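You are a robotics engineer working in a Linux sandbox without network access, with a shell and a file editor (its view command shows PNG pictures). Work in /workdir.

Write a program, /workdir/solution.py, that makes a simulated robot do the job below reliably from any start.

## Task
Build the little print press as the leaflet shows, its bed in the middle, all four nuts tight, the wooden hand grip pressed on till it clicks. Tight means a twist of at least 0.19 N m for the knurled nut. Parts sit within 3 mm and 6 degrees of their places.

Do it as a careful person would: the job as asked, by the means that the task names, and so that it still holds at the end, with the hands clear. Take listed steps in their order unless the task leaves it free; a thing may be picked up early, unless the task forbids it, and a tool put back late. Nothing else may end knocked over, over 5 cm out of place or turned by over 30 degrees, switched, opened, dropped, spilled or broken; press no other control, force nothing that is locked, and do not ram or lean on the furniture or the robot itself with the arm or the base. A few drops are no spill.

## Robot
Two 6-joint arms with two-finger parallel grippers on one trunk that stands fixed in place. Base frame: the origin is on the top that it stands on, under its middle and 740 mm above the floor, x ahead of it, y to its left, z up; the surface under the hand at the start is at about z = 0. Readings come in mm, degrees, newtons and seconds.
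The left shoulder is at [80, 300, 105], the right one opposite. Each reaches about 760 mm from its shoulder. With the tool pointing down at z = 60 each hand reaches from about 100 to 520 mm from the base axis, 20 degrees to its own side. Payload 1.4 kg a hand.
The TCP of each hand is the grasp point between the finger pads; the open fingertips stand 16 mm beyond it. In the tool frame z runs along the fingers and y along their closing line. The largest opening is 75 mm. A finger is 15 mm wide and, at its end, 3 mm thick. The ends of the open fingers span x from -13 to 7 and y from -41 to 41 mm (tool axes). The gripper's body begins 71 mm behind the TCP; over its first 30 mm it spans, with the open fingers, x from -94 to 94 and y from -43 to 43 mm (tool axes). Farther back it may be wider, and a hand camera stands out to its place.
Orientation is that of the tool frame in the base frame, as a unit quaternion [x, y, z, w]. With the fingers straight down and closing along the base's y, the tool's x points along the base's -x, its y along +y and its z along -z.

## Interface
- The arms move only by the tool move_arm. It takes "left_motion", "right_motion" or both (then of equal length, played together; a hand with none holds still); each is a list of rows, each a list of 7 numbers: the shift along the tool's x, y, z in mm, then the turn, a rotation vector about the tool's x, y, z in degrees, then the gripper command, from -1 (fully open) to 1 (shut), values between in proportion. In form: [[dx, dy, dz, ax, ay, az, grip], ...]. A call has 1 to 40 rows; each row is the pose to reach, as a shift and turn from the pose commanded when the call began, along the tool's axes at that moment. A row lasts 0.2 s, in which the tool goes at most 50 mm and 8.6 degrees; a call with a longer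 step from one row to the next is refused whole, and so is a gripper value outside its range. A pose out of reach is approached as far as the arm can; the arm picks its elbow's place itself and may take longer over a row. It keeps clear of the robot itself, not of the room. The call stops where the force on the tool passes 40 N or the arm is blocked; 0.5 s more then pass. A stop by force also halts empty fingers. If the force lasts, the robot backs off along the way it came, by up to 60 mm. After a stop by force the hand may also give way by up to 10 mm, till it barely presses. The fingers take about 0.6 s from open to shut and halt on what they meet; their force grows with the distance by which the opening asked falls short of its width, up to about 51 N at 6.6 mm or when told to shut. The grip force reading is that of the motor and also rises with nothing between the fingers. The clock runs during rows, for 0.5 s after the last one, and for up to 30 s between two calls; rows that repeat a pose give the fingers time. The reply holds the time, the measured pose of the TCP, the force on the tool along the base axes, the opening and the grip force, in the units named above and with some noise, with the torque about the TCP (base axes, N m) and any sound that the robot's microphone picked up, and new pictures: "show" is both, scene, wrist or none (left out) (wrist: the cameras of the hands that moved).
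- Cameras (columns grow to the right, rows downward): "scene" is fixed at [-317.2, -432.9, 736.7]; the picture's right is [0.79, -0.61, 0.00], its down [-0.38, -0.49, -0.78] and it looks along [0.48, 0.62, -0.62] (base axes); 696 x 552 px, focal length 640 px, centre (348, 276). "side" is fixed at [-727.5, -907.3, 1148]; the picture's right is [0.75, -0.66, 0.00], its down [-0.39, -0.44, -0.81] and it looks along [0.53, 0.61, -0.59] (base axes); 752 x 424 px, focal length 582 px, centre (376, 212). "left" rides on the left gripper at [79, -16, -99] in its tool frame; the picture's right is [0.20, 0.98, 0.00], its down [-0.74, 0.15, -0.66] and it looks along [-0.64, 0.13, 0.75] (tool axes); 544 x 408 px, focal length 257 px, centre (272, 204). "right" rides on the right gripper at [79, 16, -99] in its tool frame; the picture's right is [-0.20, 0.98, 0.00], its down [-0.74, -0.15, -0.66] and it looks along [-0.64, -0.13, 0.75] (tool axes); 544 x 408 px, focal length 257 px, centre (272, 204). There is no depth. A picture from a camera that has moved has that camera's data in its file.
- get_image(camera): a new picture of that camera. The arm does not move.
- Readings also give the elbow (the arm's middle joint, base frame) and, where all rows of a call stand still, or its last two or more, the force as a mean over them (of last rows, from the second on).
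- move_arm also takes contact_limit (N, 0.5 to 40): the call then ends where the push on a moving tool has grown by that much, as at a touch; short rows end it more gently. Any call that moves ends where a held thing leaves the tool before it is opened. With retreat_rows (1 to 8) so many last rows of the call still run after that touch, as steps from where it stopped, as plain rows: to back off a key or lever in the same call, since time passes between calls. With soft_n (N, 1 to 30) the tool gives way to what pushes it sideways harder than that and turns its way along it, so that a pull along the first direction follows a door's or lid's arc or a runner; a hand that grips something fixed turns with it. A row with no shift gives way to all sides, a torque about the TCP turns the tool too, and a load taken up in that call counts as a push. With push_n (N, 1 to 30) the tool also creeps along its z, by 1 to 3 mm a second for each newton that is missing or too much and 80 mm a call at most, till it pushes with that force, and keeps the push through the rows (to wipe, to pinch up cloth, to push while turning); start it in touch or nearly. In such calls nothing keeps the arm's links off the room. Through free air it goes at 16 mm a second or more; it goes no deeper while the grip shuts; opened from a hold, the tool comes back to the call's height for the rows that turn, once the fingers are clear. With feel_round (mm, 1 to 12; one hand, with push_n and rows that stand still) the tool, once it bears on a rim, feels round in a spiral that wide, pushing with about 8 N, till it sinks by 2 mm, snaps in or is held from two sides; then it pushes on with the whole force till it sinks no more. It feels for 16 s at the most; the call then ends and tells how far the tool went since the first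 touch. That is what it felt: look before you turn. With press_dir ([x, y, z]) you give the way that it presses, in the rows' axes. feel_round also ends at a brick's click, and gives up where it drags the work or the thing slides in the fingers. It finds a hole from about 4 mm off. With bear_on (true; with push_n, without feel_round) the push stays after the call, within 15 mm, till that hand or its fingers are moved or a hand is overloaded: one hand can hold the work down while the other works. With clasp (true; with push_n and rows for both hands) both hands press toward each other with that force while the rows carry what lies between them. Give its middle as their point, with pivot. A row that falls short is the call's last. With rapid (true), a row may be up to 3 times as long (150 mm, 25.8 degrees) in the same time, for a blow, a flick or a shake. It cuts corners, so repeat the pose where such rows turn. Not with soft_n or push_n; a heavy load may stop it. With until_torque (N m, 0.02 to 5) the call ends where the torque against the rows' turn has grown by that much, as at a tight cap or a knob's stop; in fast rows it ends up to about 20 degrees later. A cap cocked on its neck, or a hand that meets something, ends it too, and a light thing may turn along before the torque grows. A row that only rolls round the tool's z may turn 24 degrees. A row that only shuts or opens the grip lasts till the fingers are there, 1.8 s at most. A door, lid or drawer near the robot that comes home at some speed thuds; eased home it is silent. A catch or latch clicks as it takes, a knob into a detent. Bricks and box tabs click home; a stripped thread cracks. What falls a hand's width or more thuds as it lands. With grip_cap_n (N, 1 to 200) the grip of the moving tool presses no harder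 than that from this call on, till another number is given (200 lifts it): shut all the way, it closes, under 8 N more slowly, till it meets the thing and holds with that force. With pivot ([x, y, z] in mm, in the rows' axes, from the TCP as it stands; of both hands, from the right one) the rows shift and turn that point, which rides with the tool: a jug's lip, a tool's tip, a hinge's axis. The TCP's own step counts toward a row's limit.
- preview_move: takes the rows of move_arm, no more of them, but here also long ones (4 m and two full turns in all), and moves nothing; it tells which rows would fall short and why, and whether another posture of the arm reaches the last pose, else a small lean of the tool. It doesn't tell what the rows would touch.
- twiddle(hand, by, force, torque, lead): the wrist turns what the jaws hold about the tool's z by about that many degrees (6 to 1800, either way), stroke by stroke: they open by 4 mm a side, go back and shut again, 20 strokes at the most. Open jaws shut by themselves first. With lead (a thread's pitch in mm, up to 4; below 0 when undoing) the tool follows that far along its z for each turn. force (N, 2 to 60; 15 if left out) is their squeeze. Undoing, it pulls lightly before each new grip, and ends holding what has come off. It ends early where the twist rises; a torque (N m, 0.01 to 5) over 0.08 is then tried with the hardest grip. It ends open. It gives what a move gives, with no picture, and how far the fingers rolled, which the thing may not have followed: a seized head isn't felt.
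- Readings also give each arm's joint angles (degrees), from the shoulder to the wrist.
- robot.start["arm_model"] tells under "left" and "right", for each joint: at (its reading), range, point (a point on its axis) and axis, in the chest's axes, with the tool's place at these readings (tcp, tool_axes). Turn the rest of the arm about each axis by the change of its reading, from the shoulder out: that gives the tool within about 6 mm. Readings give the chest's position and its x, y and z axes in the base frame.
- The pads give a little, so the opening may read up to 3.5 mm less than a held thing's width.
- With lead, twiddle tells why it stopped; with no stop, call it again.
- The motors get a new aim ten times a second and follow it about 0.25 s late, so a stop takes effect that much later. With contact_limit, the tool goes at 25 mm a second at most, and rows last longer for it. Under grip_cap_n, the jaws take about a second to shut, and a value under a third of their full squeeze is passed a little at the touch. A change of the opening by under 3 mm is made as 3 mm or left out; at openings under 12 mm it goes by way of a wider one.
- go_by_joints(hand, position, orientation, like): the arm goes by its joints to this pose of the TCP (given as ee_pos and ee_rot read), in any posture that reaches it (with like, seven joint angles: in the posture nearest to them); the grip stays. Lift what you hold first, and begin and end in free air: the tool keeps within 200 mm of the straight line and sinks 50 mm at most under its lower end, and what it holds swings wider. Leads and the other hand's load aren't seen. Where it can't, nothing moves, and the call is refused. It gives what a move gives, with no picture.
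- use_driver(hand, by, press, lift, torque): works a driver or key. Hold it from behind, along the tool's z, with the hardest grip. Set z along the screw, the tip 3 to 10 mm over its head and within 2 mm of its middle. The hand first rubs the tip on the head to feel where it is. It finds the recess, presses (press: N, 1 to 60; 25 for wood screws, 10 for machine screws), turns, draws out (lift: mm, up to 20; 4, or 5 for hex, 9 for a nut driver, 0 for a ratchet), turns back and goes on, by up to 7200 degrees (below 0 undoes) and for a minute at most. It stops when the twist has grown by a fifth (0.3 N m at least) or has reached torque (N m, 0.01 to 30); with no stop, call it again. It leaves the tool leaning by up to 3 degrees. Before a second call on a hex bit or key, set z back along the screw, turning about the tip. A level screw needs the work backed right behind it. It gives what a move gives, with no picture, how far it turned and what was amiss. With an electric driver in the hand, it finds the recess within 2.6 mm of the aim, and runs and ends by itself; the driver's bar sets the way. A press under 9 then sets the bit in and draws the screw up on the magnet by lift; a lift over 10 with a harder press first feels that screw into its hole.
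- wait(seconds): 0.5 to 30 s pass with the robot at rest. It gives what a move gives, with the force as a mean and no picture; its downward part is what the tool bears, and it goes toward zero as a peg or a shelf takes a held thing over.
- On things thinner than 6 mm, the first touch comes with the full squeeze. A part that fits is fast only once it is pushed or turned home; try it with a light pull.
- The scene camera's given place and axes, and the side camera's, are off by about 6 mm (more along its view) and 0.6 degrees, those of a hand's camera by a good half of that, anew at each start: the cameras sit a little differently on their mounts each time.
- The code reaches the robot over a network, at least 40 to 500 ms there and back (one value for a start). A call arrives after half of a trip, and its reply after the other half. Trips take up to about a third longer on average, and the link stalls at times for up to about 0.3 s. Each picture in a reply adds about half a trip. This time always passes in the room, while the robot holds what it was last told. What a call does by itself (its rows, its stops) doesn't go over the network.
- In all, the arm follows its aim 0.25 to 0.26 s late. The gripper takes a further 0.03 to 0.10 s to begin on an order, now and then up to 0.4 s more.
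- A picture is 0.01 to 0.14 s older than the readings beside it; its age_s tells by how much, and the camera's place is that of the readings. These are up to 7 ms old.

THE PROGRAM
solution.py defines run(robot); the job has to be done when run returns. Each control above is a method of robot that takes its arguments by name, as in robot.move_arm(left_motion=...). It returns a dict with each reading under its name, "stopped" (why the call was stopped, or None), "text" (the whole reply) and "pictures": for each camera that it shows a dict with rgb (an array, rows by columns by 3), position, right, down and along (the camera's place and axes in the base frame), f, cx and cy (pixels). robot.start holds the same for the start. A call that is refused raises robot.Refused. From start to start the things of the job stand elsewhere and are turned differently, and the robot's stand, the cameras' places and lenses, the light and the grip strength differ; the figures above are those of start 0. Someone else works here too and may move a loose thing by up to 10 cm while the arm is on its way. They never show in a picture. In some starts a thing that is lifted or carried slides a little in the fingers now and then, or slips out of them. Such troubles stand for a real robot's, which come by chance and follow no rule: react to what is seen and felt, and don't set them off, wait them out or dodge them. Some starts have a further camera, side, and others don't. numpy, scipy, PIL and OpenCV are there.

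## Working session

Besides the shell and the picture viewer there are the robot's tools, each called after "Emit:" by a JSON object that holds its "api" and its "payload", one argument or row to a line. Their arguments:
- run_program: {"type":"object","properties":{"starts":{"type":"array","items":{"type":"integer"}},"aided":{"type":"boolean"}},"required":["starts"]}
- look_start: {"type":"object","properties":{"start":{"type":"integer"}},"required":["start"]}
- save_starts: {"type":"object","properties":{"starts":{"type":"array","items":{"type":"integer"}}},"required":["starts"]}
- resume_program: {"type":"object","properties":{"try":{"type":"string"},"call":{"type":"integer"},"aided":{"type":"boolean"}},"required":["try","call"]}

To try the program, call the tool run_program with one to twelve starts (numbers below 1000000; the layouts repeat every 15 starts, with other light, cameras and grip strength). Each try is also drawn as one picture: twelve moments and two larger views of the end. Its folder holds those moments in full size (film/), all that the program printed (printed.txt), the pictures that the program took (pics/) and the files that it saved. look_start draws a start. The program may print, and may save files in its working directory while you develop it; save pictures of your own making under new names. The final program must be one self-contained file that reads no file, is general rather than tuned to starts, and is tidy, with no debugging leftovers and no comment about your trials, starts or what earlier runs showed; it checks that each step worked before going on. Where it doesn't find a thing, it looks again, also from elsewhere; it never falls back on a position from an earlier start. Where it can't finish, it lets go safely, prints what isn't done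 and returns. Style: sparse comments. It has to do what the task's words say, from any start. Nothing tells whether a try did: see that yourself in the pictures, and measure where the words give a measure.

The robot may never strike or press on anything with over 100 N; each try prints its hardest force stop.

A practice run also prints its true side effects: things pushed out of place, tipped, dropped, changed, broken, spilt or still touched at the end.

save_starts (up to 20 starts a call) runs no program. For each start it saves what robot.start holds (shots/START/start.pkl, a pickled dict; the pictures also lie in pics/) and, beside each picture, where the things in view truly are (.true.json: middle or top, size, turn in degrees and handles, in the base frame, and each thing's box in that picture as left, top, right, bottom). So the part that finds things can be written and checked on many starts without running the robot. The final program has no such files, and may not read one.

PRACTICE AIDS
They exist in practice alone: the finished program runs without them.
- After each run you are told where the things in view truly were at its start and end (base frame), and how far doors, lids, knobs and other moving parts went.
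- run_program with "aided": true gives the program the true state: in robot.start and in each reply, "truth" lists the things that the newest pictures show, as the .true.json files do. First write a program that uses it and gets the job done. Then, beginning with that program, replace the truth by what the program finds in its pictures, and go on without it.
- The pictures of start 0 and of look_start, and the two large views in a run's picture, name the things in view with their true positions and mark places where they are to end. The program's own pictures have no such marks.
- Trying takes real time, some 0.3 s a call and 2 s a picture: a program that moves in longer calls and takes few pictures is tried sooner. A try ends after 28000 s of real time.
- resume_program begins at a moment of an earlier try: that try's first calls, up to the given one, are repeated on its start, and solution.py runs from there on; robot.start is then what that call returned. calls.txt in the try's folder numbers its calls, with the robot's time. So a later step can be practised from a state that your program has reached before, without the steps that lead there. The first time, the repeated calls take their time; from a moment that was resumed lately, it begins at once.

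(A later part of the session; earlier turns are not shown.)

```bash
cd /workdir && wc -l src/*.py && cat dev/build.sh && cat dev/drops.txt && cat dev/wrapper.py
```

```text
   222 src/a_geom.py
   188 src/b_parts.py
   270 src/c_vision.py
   231 src/d_body.py
   158 src/e_arm.py
   388 src/f_scene.py
   268 src/g_plan.py
   580 src/h_job.py
  2305 total
cd /workdir; cat src/*.py > sol.py; printf '\nfrom dbg import note, note_view, note_fit, note_state\n' >> sol.py
cat src/*.py | grep -v '#D$' > final.py
0.3
import sys; sys.path[:0]=['/workdir','/workdir/dev']
import traceback, dbg, seed, exp
from sol import *
def run(robot):
    p,*kinds=open('/workdir/dev/drops.txt').read().strip().split(',')
    spy=dbg.Dropper(robot,float(p),kinds) if float(p) else dbg.Spy(robot)
    try:
        if robot.start['clock']>1: exp.resumed(dbg.load_state(open('/workdir/dev/resume.txt').read().strip(),spy))
        else: exp.fresh(spy)
    except Exception:
        dbg.note(traceback.format_exc()); print(traceback.format_exc()[-100:])
    finally: spy.save()
```

```bash
cd /workdir && cat src/f_scene.py
```

```text
# ---------------------------------------------------------------- knowing where things are

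class Thing:
    """A thing on the table (no parent), on the base or in a hand; local is its pose there."""

    def __init__(self, kind, local, parent=None):
        self.kind, self.local, self.parent = kind, local, parent
        self.sure, self.done, self.seat = True, False, None
        self.eye, self.nearest, self.evidence = None, np.inf, 0.0

    @property
    def at(self):
        return self.parent.at @ self.local if self.parent else self.local

    @property
    def guided(self):
        return bool(self.parent) and self.seat is not None


def leaflet_pose(x, y, yaw):
    return flat(x, y, 0, yaw) @ turn(1, 30)


class Leaflet:
    """Finds the standing leaflet by letting every picture vote for its outline."""

    def __init__(self):
        places = itertools.product(range(390, 620, 10), range(-330, 331, 15), range(-24, 25, 4))
        self.poses = np.array([leaflet_pose(*place) for place in places], np.float32)
        self.votes = np.zeros(len(self.poses))
        rim = [((0, y, z), (0, 0, way)) for y in np.linspace(-190, 190, 9) for z, way in ((0, 1), (301, -1))]
        rim += [((0, side * 210, z), (0, -side, 0)) for z in np.linspace(25, 270, 6) for side in (1, -1)]
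        self.points = np.float32([[np.add(p, np.multiply(way, side * d)) for p, way in rim for d in (7, 16)] for side in (1, -1)])

    def vote(self, view, free):
        seen = np.float32(inv(view.camera)) @ self.poses
        paint = np.where(free, view.paint("paper"), np.nan).astype(np.float32)
        inside, outside = (cv2.remap(paint, np.float32(view.project(p @ seen[:, :3, :3].transpose(0, 2, 1) + seen[:, None, :3, 3])),
                                     None, cv2.INTER_NEAREST, borderValue=np.nan) for p in self.points)
        self.votes += np.nansum(inside - outside, 1)

    def obstacles(self):
        return [(LEAFLET, self.poses[self.votes.argmax()].astype(float))] if self.votes.max() > 12 else []


class Scene:
    """The things found so far, and one Kalman filter for the errors of both arms and the base's pose."""

    def __init__(self, robot):
        self.robot = robot
        self.state = np.zeros(2 * len(ARM_DOUBT) + 6)
        self.doubt = np.diag(np.r_[ARM_DOUBT, ARM_DOUBT, np.zeros(6)] ** 2)
        self.slots = {side: np.arange(len(ARM_DOUBT)) + i * len(ARM_DOUBT) for i, side in enumerate(("left", "right"))}
        self.arms = [Arm(robot, side, self.state[slot[0]:slot[-1] + 1]) for side, slot in self.slots.items()]
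        self.things, self.base, self.leaflet = [], None, Leaflet()
        self.trunk, self.stands = (trunk_shape([arm.foot for arm in self.arms]), np.eye(4)), {}
        self.fallen, self.hints, self.left_edge = set(), [], 415.0

    def other(self, arm):
        return self.arms[arm is self.arms[0]]

    def of(self, kind):
        return [thing for thing in self.things if thing.kind.family is kind]

    def missing(self):
        return [kind for kind in (BASE,) + PARTS if sum(t.sure and t.evidence > 0.8 for t in self.of(kind)) < kind.count]

    def right_edge(self):
        """Farther to the right there is another table, with things that are not of this job."""
        return self.base.at[1, 3] - 630 if self.base else -690

    def within_reach(self, points):
        reach = np.min([np.linalg.norm((points - arm.foot)[..., :2], axis=-1) for arm in self.arms], 0)
        return (reach > 55) & (reach < 640) & (points[..., 0] > -100) & (points[..., 1] > self.right_edge())

    def room(self, arm, skip=(), parked=False):
        other = self.other(arm)
        obstacles = [(thing.kind.shape, thing.at) for thing in self.things if thing not in skip and thing is not arm.load]
        obstacles += [(kind.stand, at) for kind, at in self.stands.items()] + [self.trunk]
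        obstacles += self.leaflet.obstacles() + other.body(park_joints(other) if parked else other.q)
        return Room(arm, obstacles, self.left_edge)

    def hide(self, view, arms):
        """Rule out the trunk and these arms in a picture."""
        for shape, at in [self.trunk] + [part for arm in arms for part in arm.body(arm.q)]:
            view.cover(view.free, shape.cages(), at, 2)

    def glance(self, picture):
        """Use a fixed camera's picture to find the leaflet, and for hints where to look."""
        view = View(picture)
        self.hide(view, self.arms)
        self.leaflet.vote(view, view.free > 0)
        self.search(None, view)

    def calibrate(self, arm):
        """Find the camera's true seat from the outline of the open fingers."""
        fingers, view = Thing(FINGERS, np.eye(4), arm), arm.picture()
        note_view(view, arm)  #D
        return self.measure(arm, view, fingers, spread(0.12, 0.1), least=0.62)

    def look(self, arm, mistrust=0.0):
        view = arm.picture()
        keep = np.exp(-np.linalg.norm(arm.read_q - arm.last_seen) / 30 - 0.01)
        passing = self.slots[arm.side][PASSING]
        self.state[passing] *= keep
        self.doubt[passing] *= keep
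        self.doubt[:, passing] *= keep
        self.doubt[passing, passing] += (1 - keep ** 2 + mistrust ** 2) * ARM_DOUBT[PASSING] ** 2
        arm.last_seen = arm.read_q
        view.camera = arm.at @ arm.mount
        arm.mask(view)
        self.hide(view, [self.other(arm)])
        note_view(view, arm)  #D
        return view

    def slopes(self, arm, view, thing, at):
        """How the filter's state moves a thing in the picture, in the thing's own axes."""
        slopes, slot = np.zeros((6, len(self.state))), self.slots[arm.side]
        from_camera = -adjoint(inv(at) @ view.camera)
        slopes[:, slot[16:]] = from_camera
        if thing is None or thing.parent is not arm:
            tool_slopes = jacobian(frames(arm.foot, arm.q)) @ arm.error_terms(arm.read_q)
            slopes[:, slot[:16]] = from_camera @ adjoint(inv(arm.mount)) @ tool_slopes
        if thing and self.base and self.base in (thing, thing.parent):
            slopes[:, -6:] = adjoint(inv(at) @ self.base.at)
        return slopes

    def occluders(self, view, thing, at):
        """What may hide a thing that is at this pose; what rests on it goes along with it."""
        back = inv(view.camera)
        near = [(t.kind.shape, at @ t.local if thing and t.parent is thing else t.at) for t in self.things if t is not thing and t.sure]
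        near += [(kind.stand, place) for kind, place in self.stands.items() if kind is WHEEL]
        return [(shape, back @ place) for shape, place in near if np.linalg.norm((place - at)[:3, 3]) < 230]

    def learn(self, arm, view, thing, fit, own):
        """Share out what a fit tells between the filter and the thing, whose own doubt is given."""
        ray, size = inv(fit.seen)[:3, 3], thing.kind.size
        far = np.linalg.norm(ray)
        slopes = self.slopes(arm, view, thing, thing.at)
        noise = np.linalg.inv(fit.info + np.linalg.inv(spread(300, 300))) + spread(far / 1300, far / size / 8)
        scale = 0.25 * far / view.f / size + 0.008 * thing.kind.rolls + fit.shape.rough / size / max(fit.share, 0.25) / 2
        noise[:3, :3] += np.outer(ray, ray) * scale ** 2
        surprise = log6(inv(thing.at) @ view.camera @ fit.seen)
        weights = np.linalg.inv(slopes @ self.doubt @ slopes.T + own + noise)
        strain = surprise @ weights @ surprise
        note("   learn", thing.kind.name, "d", surprise[:3], np.degrees(surprise[3:]), "strain %.1f" % strain)  #D
        if strain > 60:
            return False
        gain = self.doubt @ slopes.T @ weights
        self.state += gain @ surprise
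        self.doubt -= gain @ slopes @ self.doubt
        self.doubt = (self.doubt + self.doubt.T) / 2
        thing.local = thing.local @ exp6(own @ weights @ surprise)
        if self.base:
            self.base.local = self.base.local @ exp6(self.state[-6:])
            self.state[-6:] = 0
        view.camera = arm.at @ arm.mount
        return True

    def floor(self, at):
        """The height of what a thing would lie on there."""
        below = [(kind.stand, place) for kind, place in self.stands.items()] + [(BASE.shape, t.at) for t in self.of(BASE) if t.sure]
        tops = [shape.centres[0, 2] + shape.halves[0, 2] for shape, place in below
                if np.all(np.abs((inv(place) @ at)[:2, 3] - shape.centres[0, :2]) < shape.halves[0, :2])]
        return max(tops, default=0.0)

    def places(self, kind, at, eye):
        """Poses on the line of sight from eye at which a thing would be borne, each with how unlikely it is."""
        def on(level):
            return shift(*(at[:3, 3] - eye) * (level - at[2, 3]) / (at[2, 3] - eye[2])) @ at

        lying = on(kind.rise if kind is BASE else self.floor(at) + kind.rise)
        if kind.home not in self.stands:
            return [(on(z), 0.0) for z in kind.perches] + [(lying, 0.07 * bool(kind.perches))]
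        perched = on(kind.perches[-1])
        x, y = (inv(self.stands[kind.home]) @ perched)[:2, 3]
        off = np.hypot(x / 2, np.abs(np.subtract(kind.slots, y)).min())
        if off > 25 or abs(perched[2, 3] - lying[2, 3]) < 1:
            return [(lying, 0.0)]
        return [(perched, 0.1 * ramp(off, 5, 14)), (lying, 0.08 * ramp(-off, -12, -4))]

    def measure(self, arm, view, thing, *doubts, least=0.55):
        """Fit a thing where it is expected, within ever wider doubts. Tells whether it was there."""
        kind, loose = thing.kind, thing.parent is None and thing is not self.base
        places, fits = [(thing.at, 0.0)], []
        if loose:
            places = self.places(kind, thing.at, thing.at[:3, 3] + UP if thing.eye is None else thing.eye)
            if kind in (BRASS, WHEEL):
                places += [(at @ turn(2, 180), odds + 0.03) for at, odds in places[:1]]
        for tier, own in enumerate(doubts):
            for at, odds in places:
                slopes = self.slopes(arm, view, thing, at)
                doubt = slopes @ self.doubt @ slopes.T + own + spread(0.4, 0.4)
                found = locate(view, kind.shape, inv(view.camera) @ at, doubt, self.occluders(view, thing, at), odds + 0.06 * tier)
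                fits += [(fit, own) for fit in found]
            fit, own = max(fits, key=lambda option: option[0].merit(0.3 if loose else 0.05))
            if fit.quality > 0.78 and fit.strain() < 25:
                break
        note_fit("measure", kind, fit)  #D
        if fit.quality < least or (loose and fit.colour < 0.15):
            return False
        if thing is self.base:
            self.doubt[-6:, -6:] += own
            own = np.zeros((6, 6))
        before, thing.local = thing.local, view.camera @ fit.guess if loose else thing.local
        if not self.learn(arm, view, thing, fit, own):
            thing.local = before
            return False
        if thing.parent is None:
            self.sighted(view, thing, fit)
        return True

    def sighted(self, view, thing, fit):
        kind, thing.eye = thing.kind, view.camera[:3, 3]
        thing.evidence += fit.quality * min(1, fit.share + 0.2)
        # Beyond the things the table may end at a wall.
        self.left_edge = max(self.left_edge, (thing.at[1, 3] + 125) * (thing.evidence > 0.8))
        if kind.stand and abs(thing.at[2, 3] - kind.perches[0]) < 3 and apart(self.stands.get(kind, thing.at), thing.at)[0] < 45:
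            self.stands[kind] = flat(*thing.at[:2, 3], 0, heading(thing.at))
            if kind is BRASS and not self.of(STEEL):
                # The steel roller is hard to tell from the wood that it mirrors: check the next cradle for it.
                self.things.append(Thing(STEEL, thing.at @ shift(y=STEEL.slots[0])))
                self.things[-1].sure = False

    def forget(self, thing):
        self.things.remove(thing)
        if thing.evidence <= 1:
            self.stands.pop(thing.kind, None)
        else:
            self.hints += [(thing.kind.family, carry(shift(*thing.at[:2, 3]) @ turn(2, a), (70, 0, 8))) for a in range(0, 360, 60)]

    def share(self, view, thing):
        """How much of a thing's outline should show in a picture."""
        seen = inv(view.camera) @ thing.at
        near = 0 < seen[2, 3] and np.linalg.norm(seen[:3, 3]) < 250 + 2 * thing.kind.size
        return near and Outline(view, thing.kind.shape, seen, self.occluders(view, thing, thing.at)).share

    def in_view(self, view, thing):
        if self.base not in (thing, thing.parent or thing):
            return self.share(view, thing) > 0.72
        return self.share(view, thing) > (0.22 if thing is self.base and not thing.sure else 0.5)

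    def scan(self, arm, view, things):
        """Check these loose things if the picture shows them, then search it for what is missing."""
        for thing in sorted(things, key=lambda t: -t.kind.size):
            if (thing.parent is None or not thing.sure) and self.in_view(view, thing):
                own = spread(3, 3) if thing.parent else lying_doubt(thing.kind, 3, 3)
                missed, thing.sure = not thing.sure, self.measure(arm, view, thing, own)
                if not thing.sure and (missed or 0 < thing.evidence < 0.8) and thing is not self.base:
                    self.forget(thing)
        self.search(arm, view)

    def search(self, arm, view):
        """Look for missing things on each patch of their paint that nothing explains yet."""
        for colours in ALIKE:
            missing = self.missing()
            kinds = [kind for family in (BASE,) + PARTS for kind in [family] + family.tumbles * (family in self.fallen)
                     if kind.shape.colour in colours and (family in missing or len(colours) > 1)]
            wanted = {kind.family for kind in kinds if kind.family in missing}
            for pixels in self.patches(view, colours, bool(wanted & self.fallen - {BASE})) if wanted else ():
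                self.identify(arm, view, pixels, kinds)

    def patches(self, view, colours, on_press):
        """Patches of these paints beside the known things, and if asked also those on the press."""
        free, plain = np.ones_like(view.free), view.paint("black") < 0.5
        for thing in sorted((t for t in self.things if t.sure), key=lambda t: t.at[2, 3]):
            bare = on_press and self.base in (thing, thing.parent) and thing.kind.shape.colour not in colours
            view.cover(free, thing.kind.shape.cages(), thing.at, value=bare * (2 if thing is self.base else 1))
        for shape, at in self.leaflet.obstacles():
            view.cover(free, shape.cages(), at)
        mask = np.uint8((np.max([view.paint(colour) for colour in colours], 0) > 0.45) & ((free == 1) | (free == 2) & plain))
        mask = cv2.morphologyEx(mask * view.free, cv2.MORPH_OPEN, np.ones((2, 2)))
        _, labels, stats, _ = cv2.connectedComponentsWithStats(cv2.morphologyEx(mask, cv2.MORPH_CLOSE, np.ones((3, 3))))
        areas = stats[1:, cv2.CC_STAT_AREA]
        return [np.argwhere(labels == i + 1)[:, ::-1] for i in np.argsort(-areas)[:14] if areas[i] > 30]

    def ledges(self, kind, view, pixel):
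        """The heights at which a fallen part that shows there could be lying on the press."""
        if kind.family not in self.fallen or kind is BASE or not (self.base and self.base.sure):
            return []
        top = max([PLATE + 22] + [t.at[2, 3] + t.kind.shape.bounds()[1][2] for t in self.things if t.done])
        return [z for z in np.arange(PLATE, top + 6, 12) + kind.rise
                if np.all(np.abs(carry(inv(self.base.at), view.on_level(pixel, z + kind.core[:, 2].mean()))[:2]) < (90, 110))]

    def identify(self, arm, view, pixels, kinds):
        """Let these kinds compete for a patch; where none wins or it is too far off, keep it as a hint."""
        middle, eye, options = pixels.mean(0), view.camera[:3, 3], []
        for kind in kinds:
            level = min(self.places(kind, shift(*view.on_level(middle, 12)), eye), key=lambda place: place[1])[0][2, 3]
            for z, askew in [(level, False)] + [(z, True) for z in self.ledges(kind, view, middle)]:
                spot = view.on_level(middle, z + 10 if askew else 12)
                area = cv2.contourArea(cv2.convexHull(np.float32(view.project(carry(inv(view.camera) @ flat(*spot[:2], z, 45), kind.core)))))
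                if self.within_reach(spot) and 0.22 * area < len(pixels) < (8 if kind is GUIDE else 3) * area:
                    self.hints.append((kind.family, spot * (1, 1, 0.2 if askew else 1)))
                    if arm and np.linalg.norm(spot - eye) < (200 if askew else 290) + 2 * kind.size:
                        options += [(score, kind, at, askew) for score, at in proposals(view, kind, pixels, z)]
        options.sort(key=lambda option: -option[0])
        finds = []
        for score, kind, at, askew in options[:8 if any(option[3] for option in options) else 5]:
            if score > max(0.2, 0.6 * options[0][0]):
                fit = self.fit_anew(arm, view, kind, at, askew)
                painted = fit.colour > 0.25 or askew and kind is STEEL
                if painted and fit.share > (0.6 if kind is not BASE else 0.33 if self.base else 0.45):
                    merit = fit.merit() + 0.2 * fit.covers(pixels) - 0.02 * (kind.count == 0) - 0.04 * askew
                    finds.append((merit, fit, kind, askew))
        if finds:
            _, fit, kind, askew = max(finds, key=lambda find: find[0])
            if fit.quality > 0.64 + max(0, 0.8 - fit.share) * (kind is not BASE) and kind.family in self.missing():
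                self.adopt(arm, view, kind, fit, askew)

    def fit_anew(self, arm, view, kind, at, askew):
        slopes, ray = self.slopes(arm, view, None, at), (inv(at) @ view.camera)[:3, 3]
        doubt = spread(1.5 + kind.size / 35, (1 if kind.rolls else 12, 12, 6) if askew else (1, 1, 5))
        errors = slopes @ self.doubt @ slopes.T
        doubt[3:, 3:] += errors[3:, 3:]
        doubt[:3, :3] += np.outer(ray, ray) * ((errors[2, 2] + (50 if askew else 16 * bool(kind.perches))) / ray[2] ** 2 + 0.01 ** 2)
        others = self.occluders(view, self.base if kind is BASE else None, at)
        fit = max(locate(view, kind.shape, inv(view.camera) @ at, doubt, others, rounds=2 if askew else 1), key=Fit.merit)
        note_fit("anew" + "*" * askew, kind, fit)  #D
        return fit

    def lodged(self, kind, seen, eye):
        """The pose close to this on the line of sight at which a part rests on the press, if there is one."""
        press, points = [t for t in self.things if t.done or t is self.base], np.vstack([kind.hull[:, :3], kind.core])
        for step in np.arange(-0.07, 0.08, 0.01):
            at = shift(*(seen[:3, 3] - eye) * step) @ seen
            gap = min(t.kind.shape.distance(carry(inv(t.at) @ at, points)).min() for t in press)
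            if gap < 0:
                return at if gap > -4 else None
        return None

    def adopt(self, arm, view, kind, fit, askew):
        """Take a new find for a thing that had gone astray, or else for one not seen before."""
        seen, eye = view.camera @ fit.seen, view.camera[:3, 3]
        if askew:
            at = self.lodged(kind, seen, eye)
            if at is None:
                return
            thing, own = Thing(kind, inv(self.base.at) @ at, self.base), spread(1.5, 3)
        else:
            at, _ = min(self.places(kind, seen, eye), key=lambda place: apart(place[0], seen)[0] + 100 * place[1])
            thing, own = Thing(kind, flat(*at[:3, 3], heading(at))), lying_doubt(kind, 30, 20) + spread((0, 0, 4 * (kind is GUIDE)), 0)
        # From afar, what lies right beside its like is the same one seen again.
        blurred = np.linalg.norm(fit.seen[:3, 3]) / 30
        clash = [t for t in self.things if t.kind.shape.distance(carry(inv(t.at) @ thing.at, kind.core)).min()
                 < blurred * (t.kind.family is kind.family and not t.done) - 4]
        if any(t.sure and not (kind is BASE and t.parent) for t in clash):
            return
        old = self.base
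        if kind is BASE:
            self.base = thing
            self.doubt[-6:], self.doubt[:, -6:] = 0, 0
            self.doubt[-6:, -6:], own = own, np.zeros((6, 6))
        if not self.learn(arm, view, thing, fit, own):
            self.base = old
        elif kind is BASE and old:
            self.base, old.sure = old, True
            old.local = min((thing.local @ m for m, _ in BASE.turns), key=lambda m: apart(m, old.local)[1])
            self.doubt[-6:], self.doubt[:, -6:] = 0, 0
            self.doubt[-6:, -6:] = lying_doubt(BASE, 3, 2)
            self.sighted(view, old, fit)
        else:
            for ghost in clash:
                if not ghost.sure and ghost is not self.base:
                    self.forget(ghost)
            kin = self.of(kind.family)
            if len(kin) == kind.family.count:
                self.forget(min((t for t in kin if not t.sure or t.evidence <= 0.8), key=lambda t: (t.sure, apart(t.at, thing.at)[0])))
            self.things.append(thing)
            self.sighted(view, thing, fit)
            thing.nearest = np.linalg.norm(fit.seen[:3, 3])
            note("found", kind.name, thing.at[:3, 3], heading(thing.at), "tumbled" * (kind.count == 0), thing.at[2, :3] if askew else "")  #D


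def lying_doubt(kind, mm, degrees):
    return spread((mm, mm, 0.7 if kind.perches else 0.2), (0.2, 0.2, degrees))


def held_doubt(thing, mm):
    """A held thing can slide and turn between the pads, but hardly out of their plane."""
    pads = adjoint(inv(thing.local) @ shift(z=8))
    return pads @ spread((mm, 0.25, mm), (0.5, 1.3 * mm, 0.5)) @ pads.T


def park_joints(arm):
    return np.array([8.0 * arm.sign, -25, 12, 78, 0, 0])
```

```bash
cd /workdir && sed -n 1,300p src/h_job.py
```

```text
# ---------------------------------------------------------------- the job

class Job:
    def __init__(self, robot):
        self.robot, self.scene = robot, Scene(robot)
        self.survey = Survey(self.scene)
        self.seats, self.centred = {kind: list(kind.seats) for kind in PARTS}, False

    # -- getting about

    def travel(self, arm, goal):
        """Take the arm to these joint angles on a clear way, with the other arm parked."""
        self.park(self.scene.other(arm))
        self.drive(arm, goal)

    def park(self, arm):
        if np.abs(arm.q - park_joints(arm)).max() > 8:
            self.drive(arm, park_joints(arm))

    def drive(self, arm, goal):
        for _ in range(3):
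            room, hand = self.scene.room(arm), arm.hand(max(arm.gap, arm.opening))
            stops = next(filter(arm.may, itertools.islice(room.routes(arm.q, goal, hand), 12)), None)
            arrived = stops is not None and arm.follow(stops)
            note("no way", arm.side, stops is None, arm.q, goal) if not arrived else None  #D
            arm.check_hold()
            if arrived:
                return
            self.edge_out(arm, room, hand)
        raise Trouble("no clear way for the arm")

    def edge_out(self, arm, room, hand):
        """Make a short move to where there is more room, upward if that will do."""
        steps = joints(arm.foot, np.array([shift(*RNG.normal((0, 0, 6), 11)) @ arm.at @ exp6(np.r_[0, 0, 0, RNG.normal(0, 0.05, 3)])
                                           for _ in range(80)]))
        steps = [q for q in steps if leeway(arm.foot, q - room.offset) > 1.5 and np.abs(q - arm.q).max() < 20]
        steps.sort(key=lambda q: -sum(room.clearance(p, hand) for p in ((arm.q + q) / 2, q)) - frames(arm.foot, q)[-1][2, 3] / 2)
        for q in steps[:8]:
            if arm.may([arm.q, q]):
                arm.follow([arm.q, q])
                return

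    # -- looking

    def start(self):
        scene = self.scene
        for name, picture in self.robot.start["pictures"].items():
            if name not in ("left", "right"):
                scene.glance(picture)
        for arm in scene.arms:
            calibrated = scene.calibrate(arm)
            arm.follow([arm.q, park_joints(arm)])
            if not calibrated:
                scene.calibrate(arm)
        self.overlook()
        self.explore(lambda: not scene.missing(), 20)

    def overlook(self):
        self.scene.glance(self.robot.get_image(camera="scene")["pictures"]["scene"])

    def explore(self, enough, limit):
        scene = self.scene
        for _ in range(limit):
            choice = None if enough() else self.survey.next_view()
            if choice is None:
                break
            arm, q = choice
            arm.opening = OPEN
            try:
                self.travel(arm, q)
            except Trouble as trouble:
                print(f"Trouble: {trouble}.")
            view = scene.look(arm)
            scene.leaflet.vote(view, view.free > 0)
            scene.scan(arm, view, scene.things)
            self.survey.mark(arm, view)

    def find_base(self, arm, view):
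        """Measure the base; where little of it shows, the blocks on its posts stand in."""
        scene, found = self.scene, False
        if scene.share(view, scene.base) < 0.12:
            for block in scene.of(TALL) + scene.of(YOKE):
                if block.done and scene.share(view, block) > 0.25:
                    found |= scene.measure(arm, view, block, spread(0.4, 0.4), least=0.65)
        doubts = [lying_doubt(BASE, 0.3, 0.15)] + [lying_doubt(BASE, 8, 4)] * (not found)
        if not (scene.measure(arm, view, scene.base, *doubts, least=0.45) or found):
            scene.base.sure = False
            scene.search(arm, view)
            self.survey.start_over()
            raise Trouble("the base is not where it was")

    def follow(self, arm, view, kind, *slides):
        """Measure the bed or the brass roller, which have play on the press."""
        thing = self.scene.of(kind)[0]
        found = self.scene.measure(arm, view, thing, *(spread((mm, 0.5, 0.3), (0.2, 0.2, 0.4)) for mm in slides), least=0.6)
        thing.local = flat(*thing.local[:2, 3], thing.seat[2, 3], heading(thing.local))
        return found

    def sight(self, arm, base=True):
        """Measure the held thing, and the base with it."""
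        scene, thing = self.scene, arm.load
        view = scene.look(arm)
        arm.check_hold()
        if base:
            self.find_base(arm, view)
            if thing.kind in BEARERS:
                self.follow(arm, view, BEARERS[thing.kind], 0.7)
        doubts = [held_doubt(thing, mm) for mm in (1, 4, 12)]
        if scene.share(view, thing) > 0.1 and not scene.measure(arm, view, thing, *doubts, least=0.5):
            thing.sure = False
            raise Trouble(f"the {thing.kind.name} cannot be made out in the hand")

    def target(self, kind, seat):
        """A seat as it truly is: it goes with the part that bears it."""
        if kind not in BEARERS:
            return seat
        bearer = self.scene.of(BEARERS[kind])[0]
        return bearer.local @ inv(bearer.seat) @ seat

    def offset(self, thing, seat):
        """How far a part's ends are from their places at most, as last seen."""
        ends = [(side * thing.kind.span, 0, 0) for side in (1, -1)]
        return np.abs(carry(inv(self.scene.base.at @ self.target(thing.kind, seat)) @ thing.at, ends) - ends).max(0)

    def tilt(self, thing):
        return np.degrees(np.arccos(min(1, (inv(self.scene.base.at) @ thing.at)[2, 2])))

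    # -- picking up and putting down

    def pick(self, move):
        """Take the thing as planned. Tells False where it has to be planned anew."""
        scene, source = self.scene, move.source
        arm, thing, kind, planned = source.arm, source.thing, source.kind, source.at @ move.take
        arm.opening = OPEN
        self.travel(arm, joints(arm.foot, planned @ move.grip @ shift(z=-source.standoff)))
        view = scene.look(arm)
        if kind.family in scene.fallen and thing.nearest > 230 and not thing.parent:
            # From afar, the ways in which it may lie are hard to tell apart.
            thing.sure, thing.nearest = False, 0
            scene.search(arm, view)
            if thing not in scene.things:
                scene.things[-1].nearest = 0
                return False
        thing.sure = scene.measure(arm, view, thing, spread(2, 2) if thing.parent else lying_doubt(kind, 4, 4))
        scene.scan(arm, view, [t for t in scene.things if t is not thing and apart(t.at, planned)[0] < 110 + t.kind.size / 2])
        if not thing.sure or apart(thing.at, planned)[0] > 15:
            arm.failed += [planned @ move.grip] * (not thing.sure)
            self.survey.start_over()
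            return False
        reach = on_table(arm, kind, thing.at, scene.room(arm, [thing]), [move.grip], source.pinch)
        turns = [apart(thing.at @ m, planned)[1] for m, _ in reach.turns]
        if min(turns) > 15 or not np.isfinite(reach.cost(0, np.argmin(turns))):
            return False
        take = reach.turns[np.argmin(turns)][0]
        self.grasp(reach, thing, take @ move.grip)
        at = thing.at @ take
        lift = LIFT if thing.parent is None else POST_TOP + 17 + kind.rise - at[2, 3]
        held = inv(arm.at) @ at
        thing.local, thing.parent, arm.load = shift(held[0, 3], 0, held[2, 3]) @ pose(move.grip[:3, :3].T), arm, thing
        arm.line(shift(z=lift) @ arm.at, 8)
        arm.check_hold()
        return True

    def grasp(self, reach, thing, grip):
        """From the standoff, close the fingers on a part; grip is the tool's pose in its axes."""
        arm, kind, opening, tool = reach.arm, reach.kind, reach.opening, thing.at @ grip
        small = kind.size < 70
        back, near = tool @ shift(z=-reach.standoff), shift(z=-22 if small else -30)
        arm.fingers(opening)
        if not arm.may([arm.q] + [joints(arm.foot, tool @ step) for step in (near, np.eye(4))]):
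            raise Trouble(f"the arm's own body is in the way to the {kind.name}")
        arm.line(tool @ near)
        if thing.parent is None:
            # A small part shows its distance only from close by, but then better than the arm's readings do.
            view = self.scene.look(arm, mistrust=3 * small)
            seen = self.scene.measure(arm, view, thing, lying_doubt(kind, 10 if small else 2.5, 3), least=0.45)
            if np.any(np.greater(apart(tool, thing.at @ grip), (30, 12))) or not seen and self.scene.share(view, thing) > 0.5:
                arm.line(back)
                raise Trouble(f"the {kind.name} is not where it was")
            tool = thing.at @ grip
            back = tool @ shift(z=-reach.standoff)
        arm.settle(tool @ near, 1.5, tool[:3, 2], tries=2)
        if not arm.line(tool, 8, contact_limit=8):
            short = -(inv(tool) @ arm.at)[2, 3]
            if short > 7:
                arm.line(back)
                raise Trouble(f"the fingers met something on the way to the {kind.name}")
            tool = tool @ shift(z=-short - 1.5)
        arm.settle(tool, 0.8, tool[:3, 0], tries=2)
        arm.fingers(0)
        note("GRIP", kind.name, "gap", arm.gap, "off", log6(inv(tool) @ arm.at)[:3])  #D
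        if not arm.holds(kind):
            arm.fingers(opening)
            arm.line(back)
            raise Trouble(f"the fingers missed the {kind.name}")

    def let_go(self, arm, parent, local):
        thing, arm.load = arm.load, None
        thing.parent, thing.local = parent, local
        arm.fingers(min(OPEN, thing.kind.width + 7))

    def put_down(self, goal, put):
        arm, thing, at = goal.arm, goal.arm.load, goal.at @ put
        self.travel(arm, joints(arm.foot, shift(z=LIFT) @ at @ inv(thing.local)))
        if thing.sure:
            planned = thing.local
            self.sight(arm, base=False)
            reach = on_table(arm, thing.kind, goal.at, self.scene.room(arm), [inv(thing.local)], turns=[(put, 0)])
            reach.margin = -2
            if np.hypot(*apart(planned, thing.local)) > 3 and not np.isfinite(reach.cost(0, 0)):
                raise Slip(f"the {thing.kind.name} has slid in the fingers")
            arm.line(shift(z=8) @ at @ inv(thing.local))
            arm.settle(shift(z=8) @ at @ inv(thing.local), 2, tries=1)
        aloft = carry(at, thing.kind.hull[:, :3])[:, 2].min() > 8
        arm.line(shift(z=0 if aloft else -4) @ at @ inv(thing.local), 2, contact_limit=4, free=False)
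        thing.sure &= arm.holds(thing.kind)
        self.let_go(arm, None, shift(*(thing.at - at)[:2, 3]) @ goal.at)
        arm.fingers(min(OPEN, thing.kind.width + 2 * PLAY))
        arm.line(arm.at @ shift(z=-STANDOFF))
        thing.kind, thing.eye, thing.nearest = goal.rest, None, 0 if goal.rest is thing.kind else np.inf

    def lay_down(self, arm):
        """Put the held thing on the table, wherever this grip allows."""
        thing, room = arm.load, self.scene.room(arm, parked=True)
        ways = thing.kind.ways_down(thing.kind)
        for count, at in enumerate(itertools.islice(free_places(self.scene, thing, thing.kind), 900)):
            goal = on_table(arm, thing.kind, at, room, [inv(thing.local)], turns=ways)
            cost, put = goal.best(0)
            if cost < 1 + count / 25:
                return self.put_down(goal, put)
        raise Trouble(f"no place to put the {thing.kind.name} down")

    def empty(self, arm):
        """After trouble: lay down what the hand still holds, or note that it fell."""
        thing = arm.load
        for _ in range(3):
            if arm.load and arm.gap > 3:
                thing.sure &= arm.holds(thing.kind)
                try:
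                    self.lay_down(arm)
                except Trouble as trouble:
                    print(f"Trouble: {trouble}.")
        if arm.load:
            if arm.gap > 3:
                arm.line(shift(z=-thing.at[2, 3]) @ arm.at, 4, contact_limit=5, free=False)
            self.let_go(arm, None, flat(*thing.at[:2, 3], thing.kind.rise, heading(thing.at)))
            thing.sure, thing.eye = False, None
            arm.line(arm.at @ shift(z=-25))
        if not thing.sure:
            self.scene.fallen.add(thing.kind.family)
            self.survey.start_over()
            self.overlook()

    def carry_out(self, move):
        """Make a planned move. Where a grip or a way of putting fails, it is chosen less readily from then on."""
        source, goal = move.source, move.goal
        tool = source.at @ move.take @ move.grip
        try:
            if self.pick(move):
                tool = goal.at @ move.put @ move.grip
                if goal.seat is None:
                    self.put_down(goal, move.put)
                else:
                    self.deliver(goal.arm, goal.seat, move.put)
        except Trouble as trouble:
            if not isinstance(trouble, Slip):
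                source.arm.failed.append(tool)
            raise

    # -- fitting

    def insert(self, arm, seat):
        """Bring the held part onto its guides and along them, till it is nearly on its seat."""
        base, thing, kind = self.scene.base, arm.load, arm.load.kind
        way, rise = way_in(kind, seat)
        goal, slack = STOPS.get(kind, (0.0, np.clip(kind.entry / 2.5, 2.5, 8)))

        def tool(distance, nudge=np.eye(4)):
            return base.at @ shift(*(way * distance)) @ self.target(kind, seat) @ nudge @ inv(thing.local)

        def distance():
            return (inv(base.at) @ thing.at - self.target(kind, seat))[:3, 3] @ way

        def fits():
            reach = on_press(arm, kind, base, seat, self.scene.room(arm), [inv(thing.local)])
            reach.margin = -2
            return np.isfinite(reach.cost(0, 0))

        self.travel(arm, joints(arm.foot, tool(rise)))
        self.sight(arm)
        if rise > kind.entry + 25:
            arm.settle(tool(rise), 2, tries=2)
        # One camera judges least well along its line of sight: later tries go mostly that way.
        for attempt, u in enumerate((0, 0, 1, -1, 2, -2, 0, 1.4, -1.4, 3, -3, 0.7, -0.7)):
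            if not fits():
                raise Trouble(f"the {kind.name} has slid in the fingers")
            v, yaw = RNG.uniform(-1, 1, 2) * min(1.5, 0.2 * attempt)
            nudge = shift(0, v, u) if kind is WHEEL else flat(u, v, 0, yaw)
```

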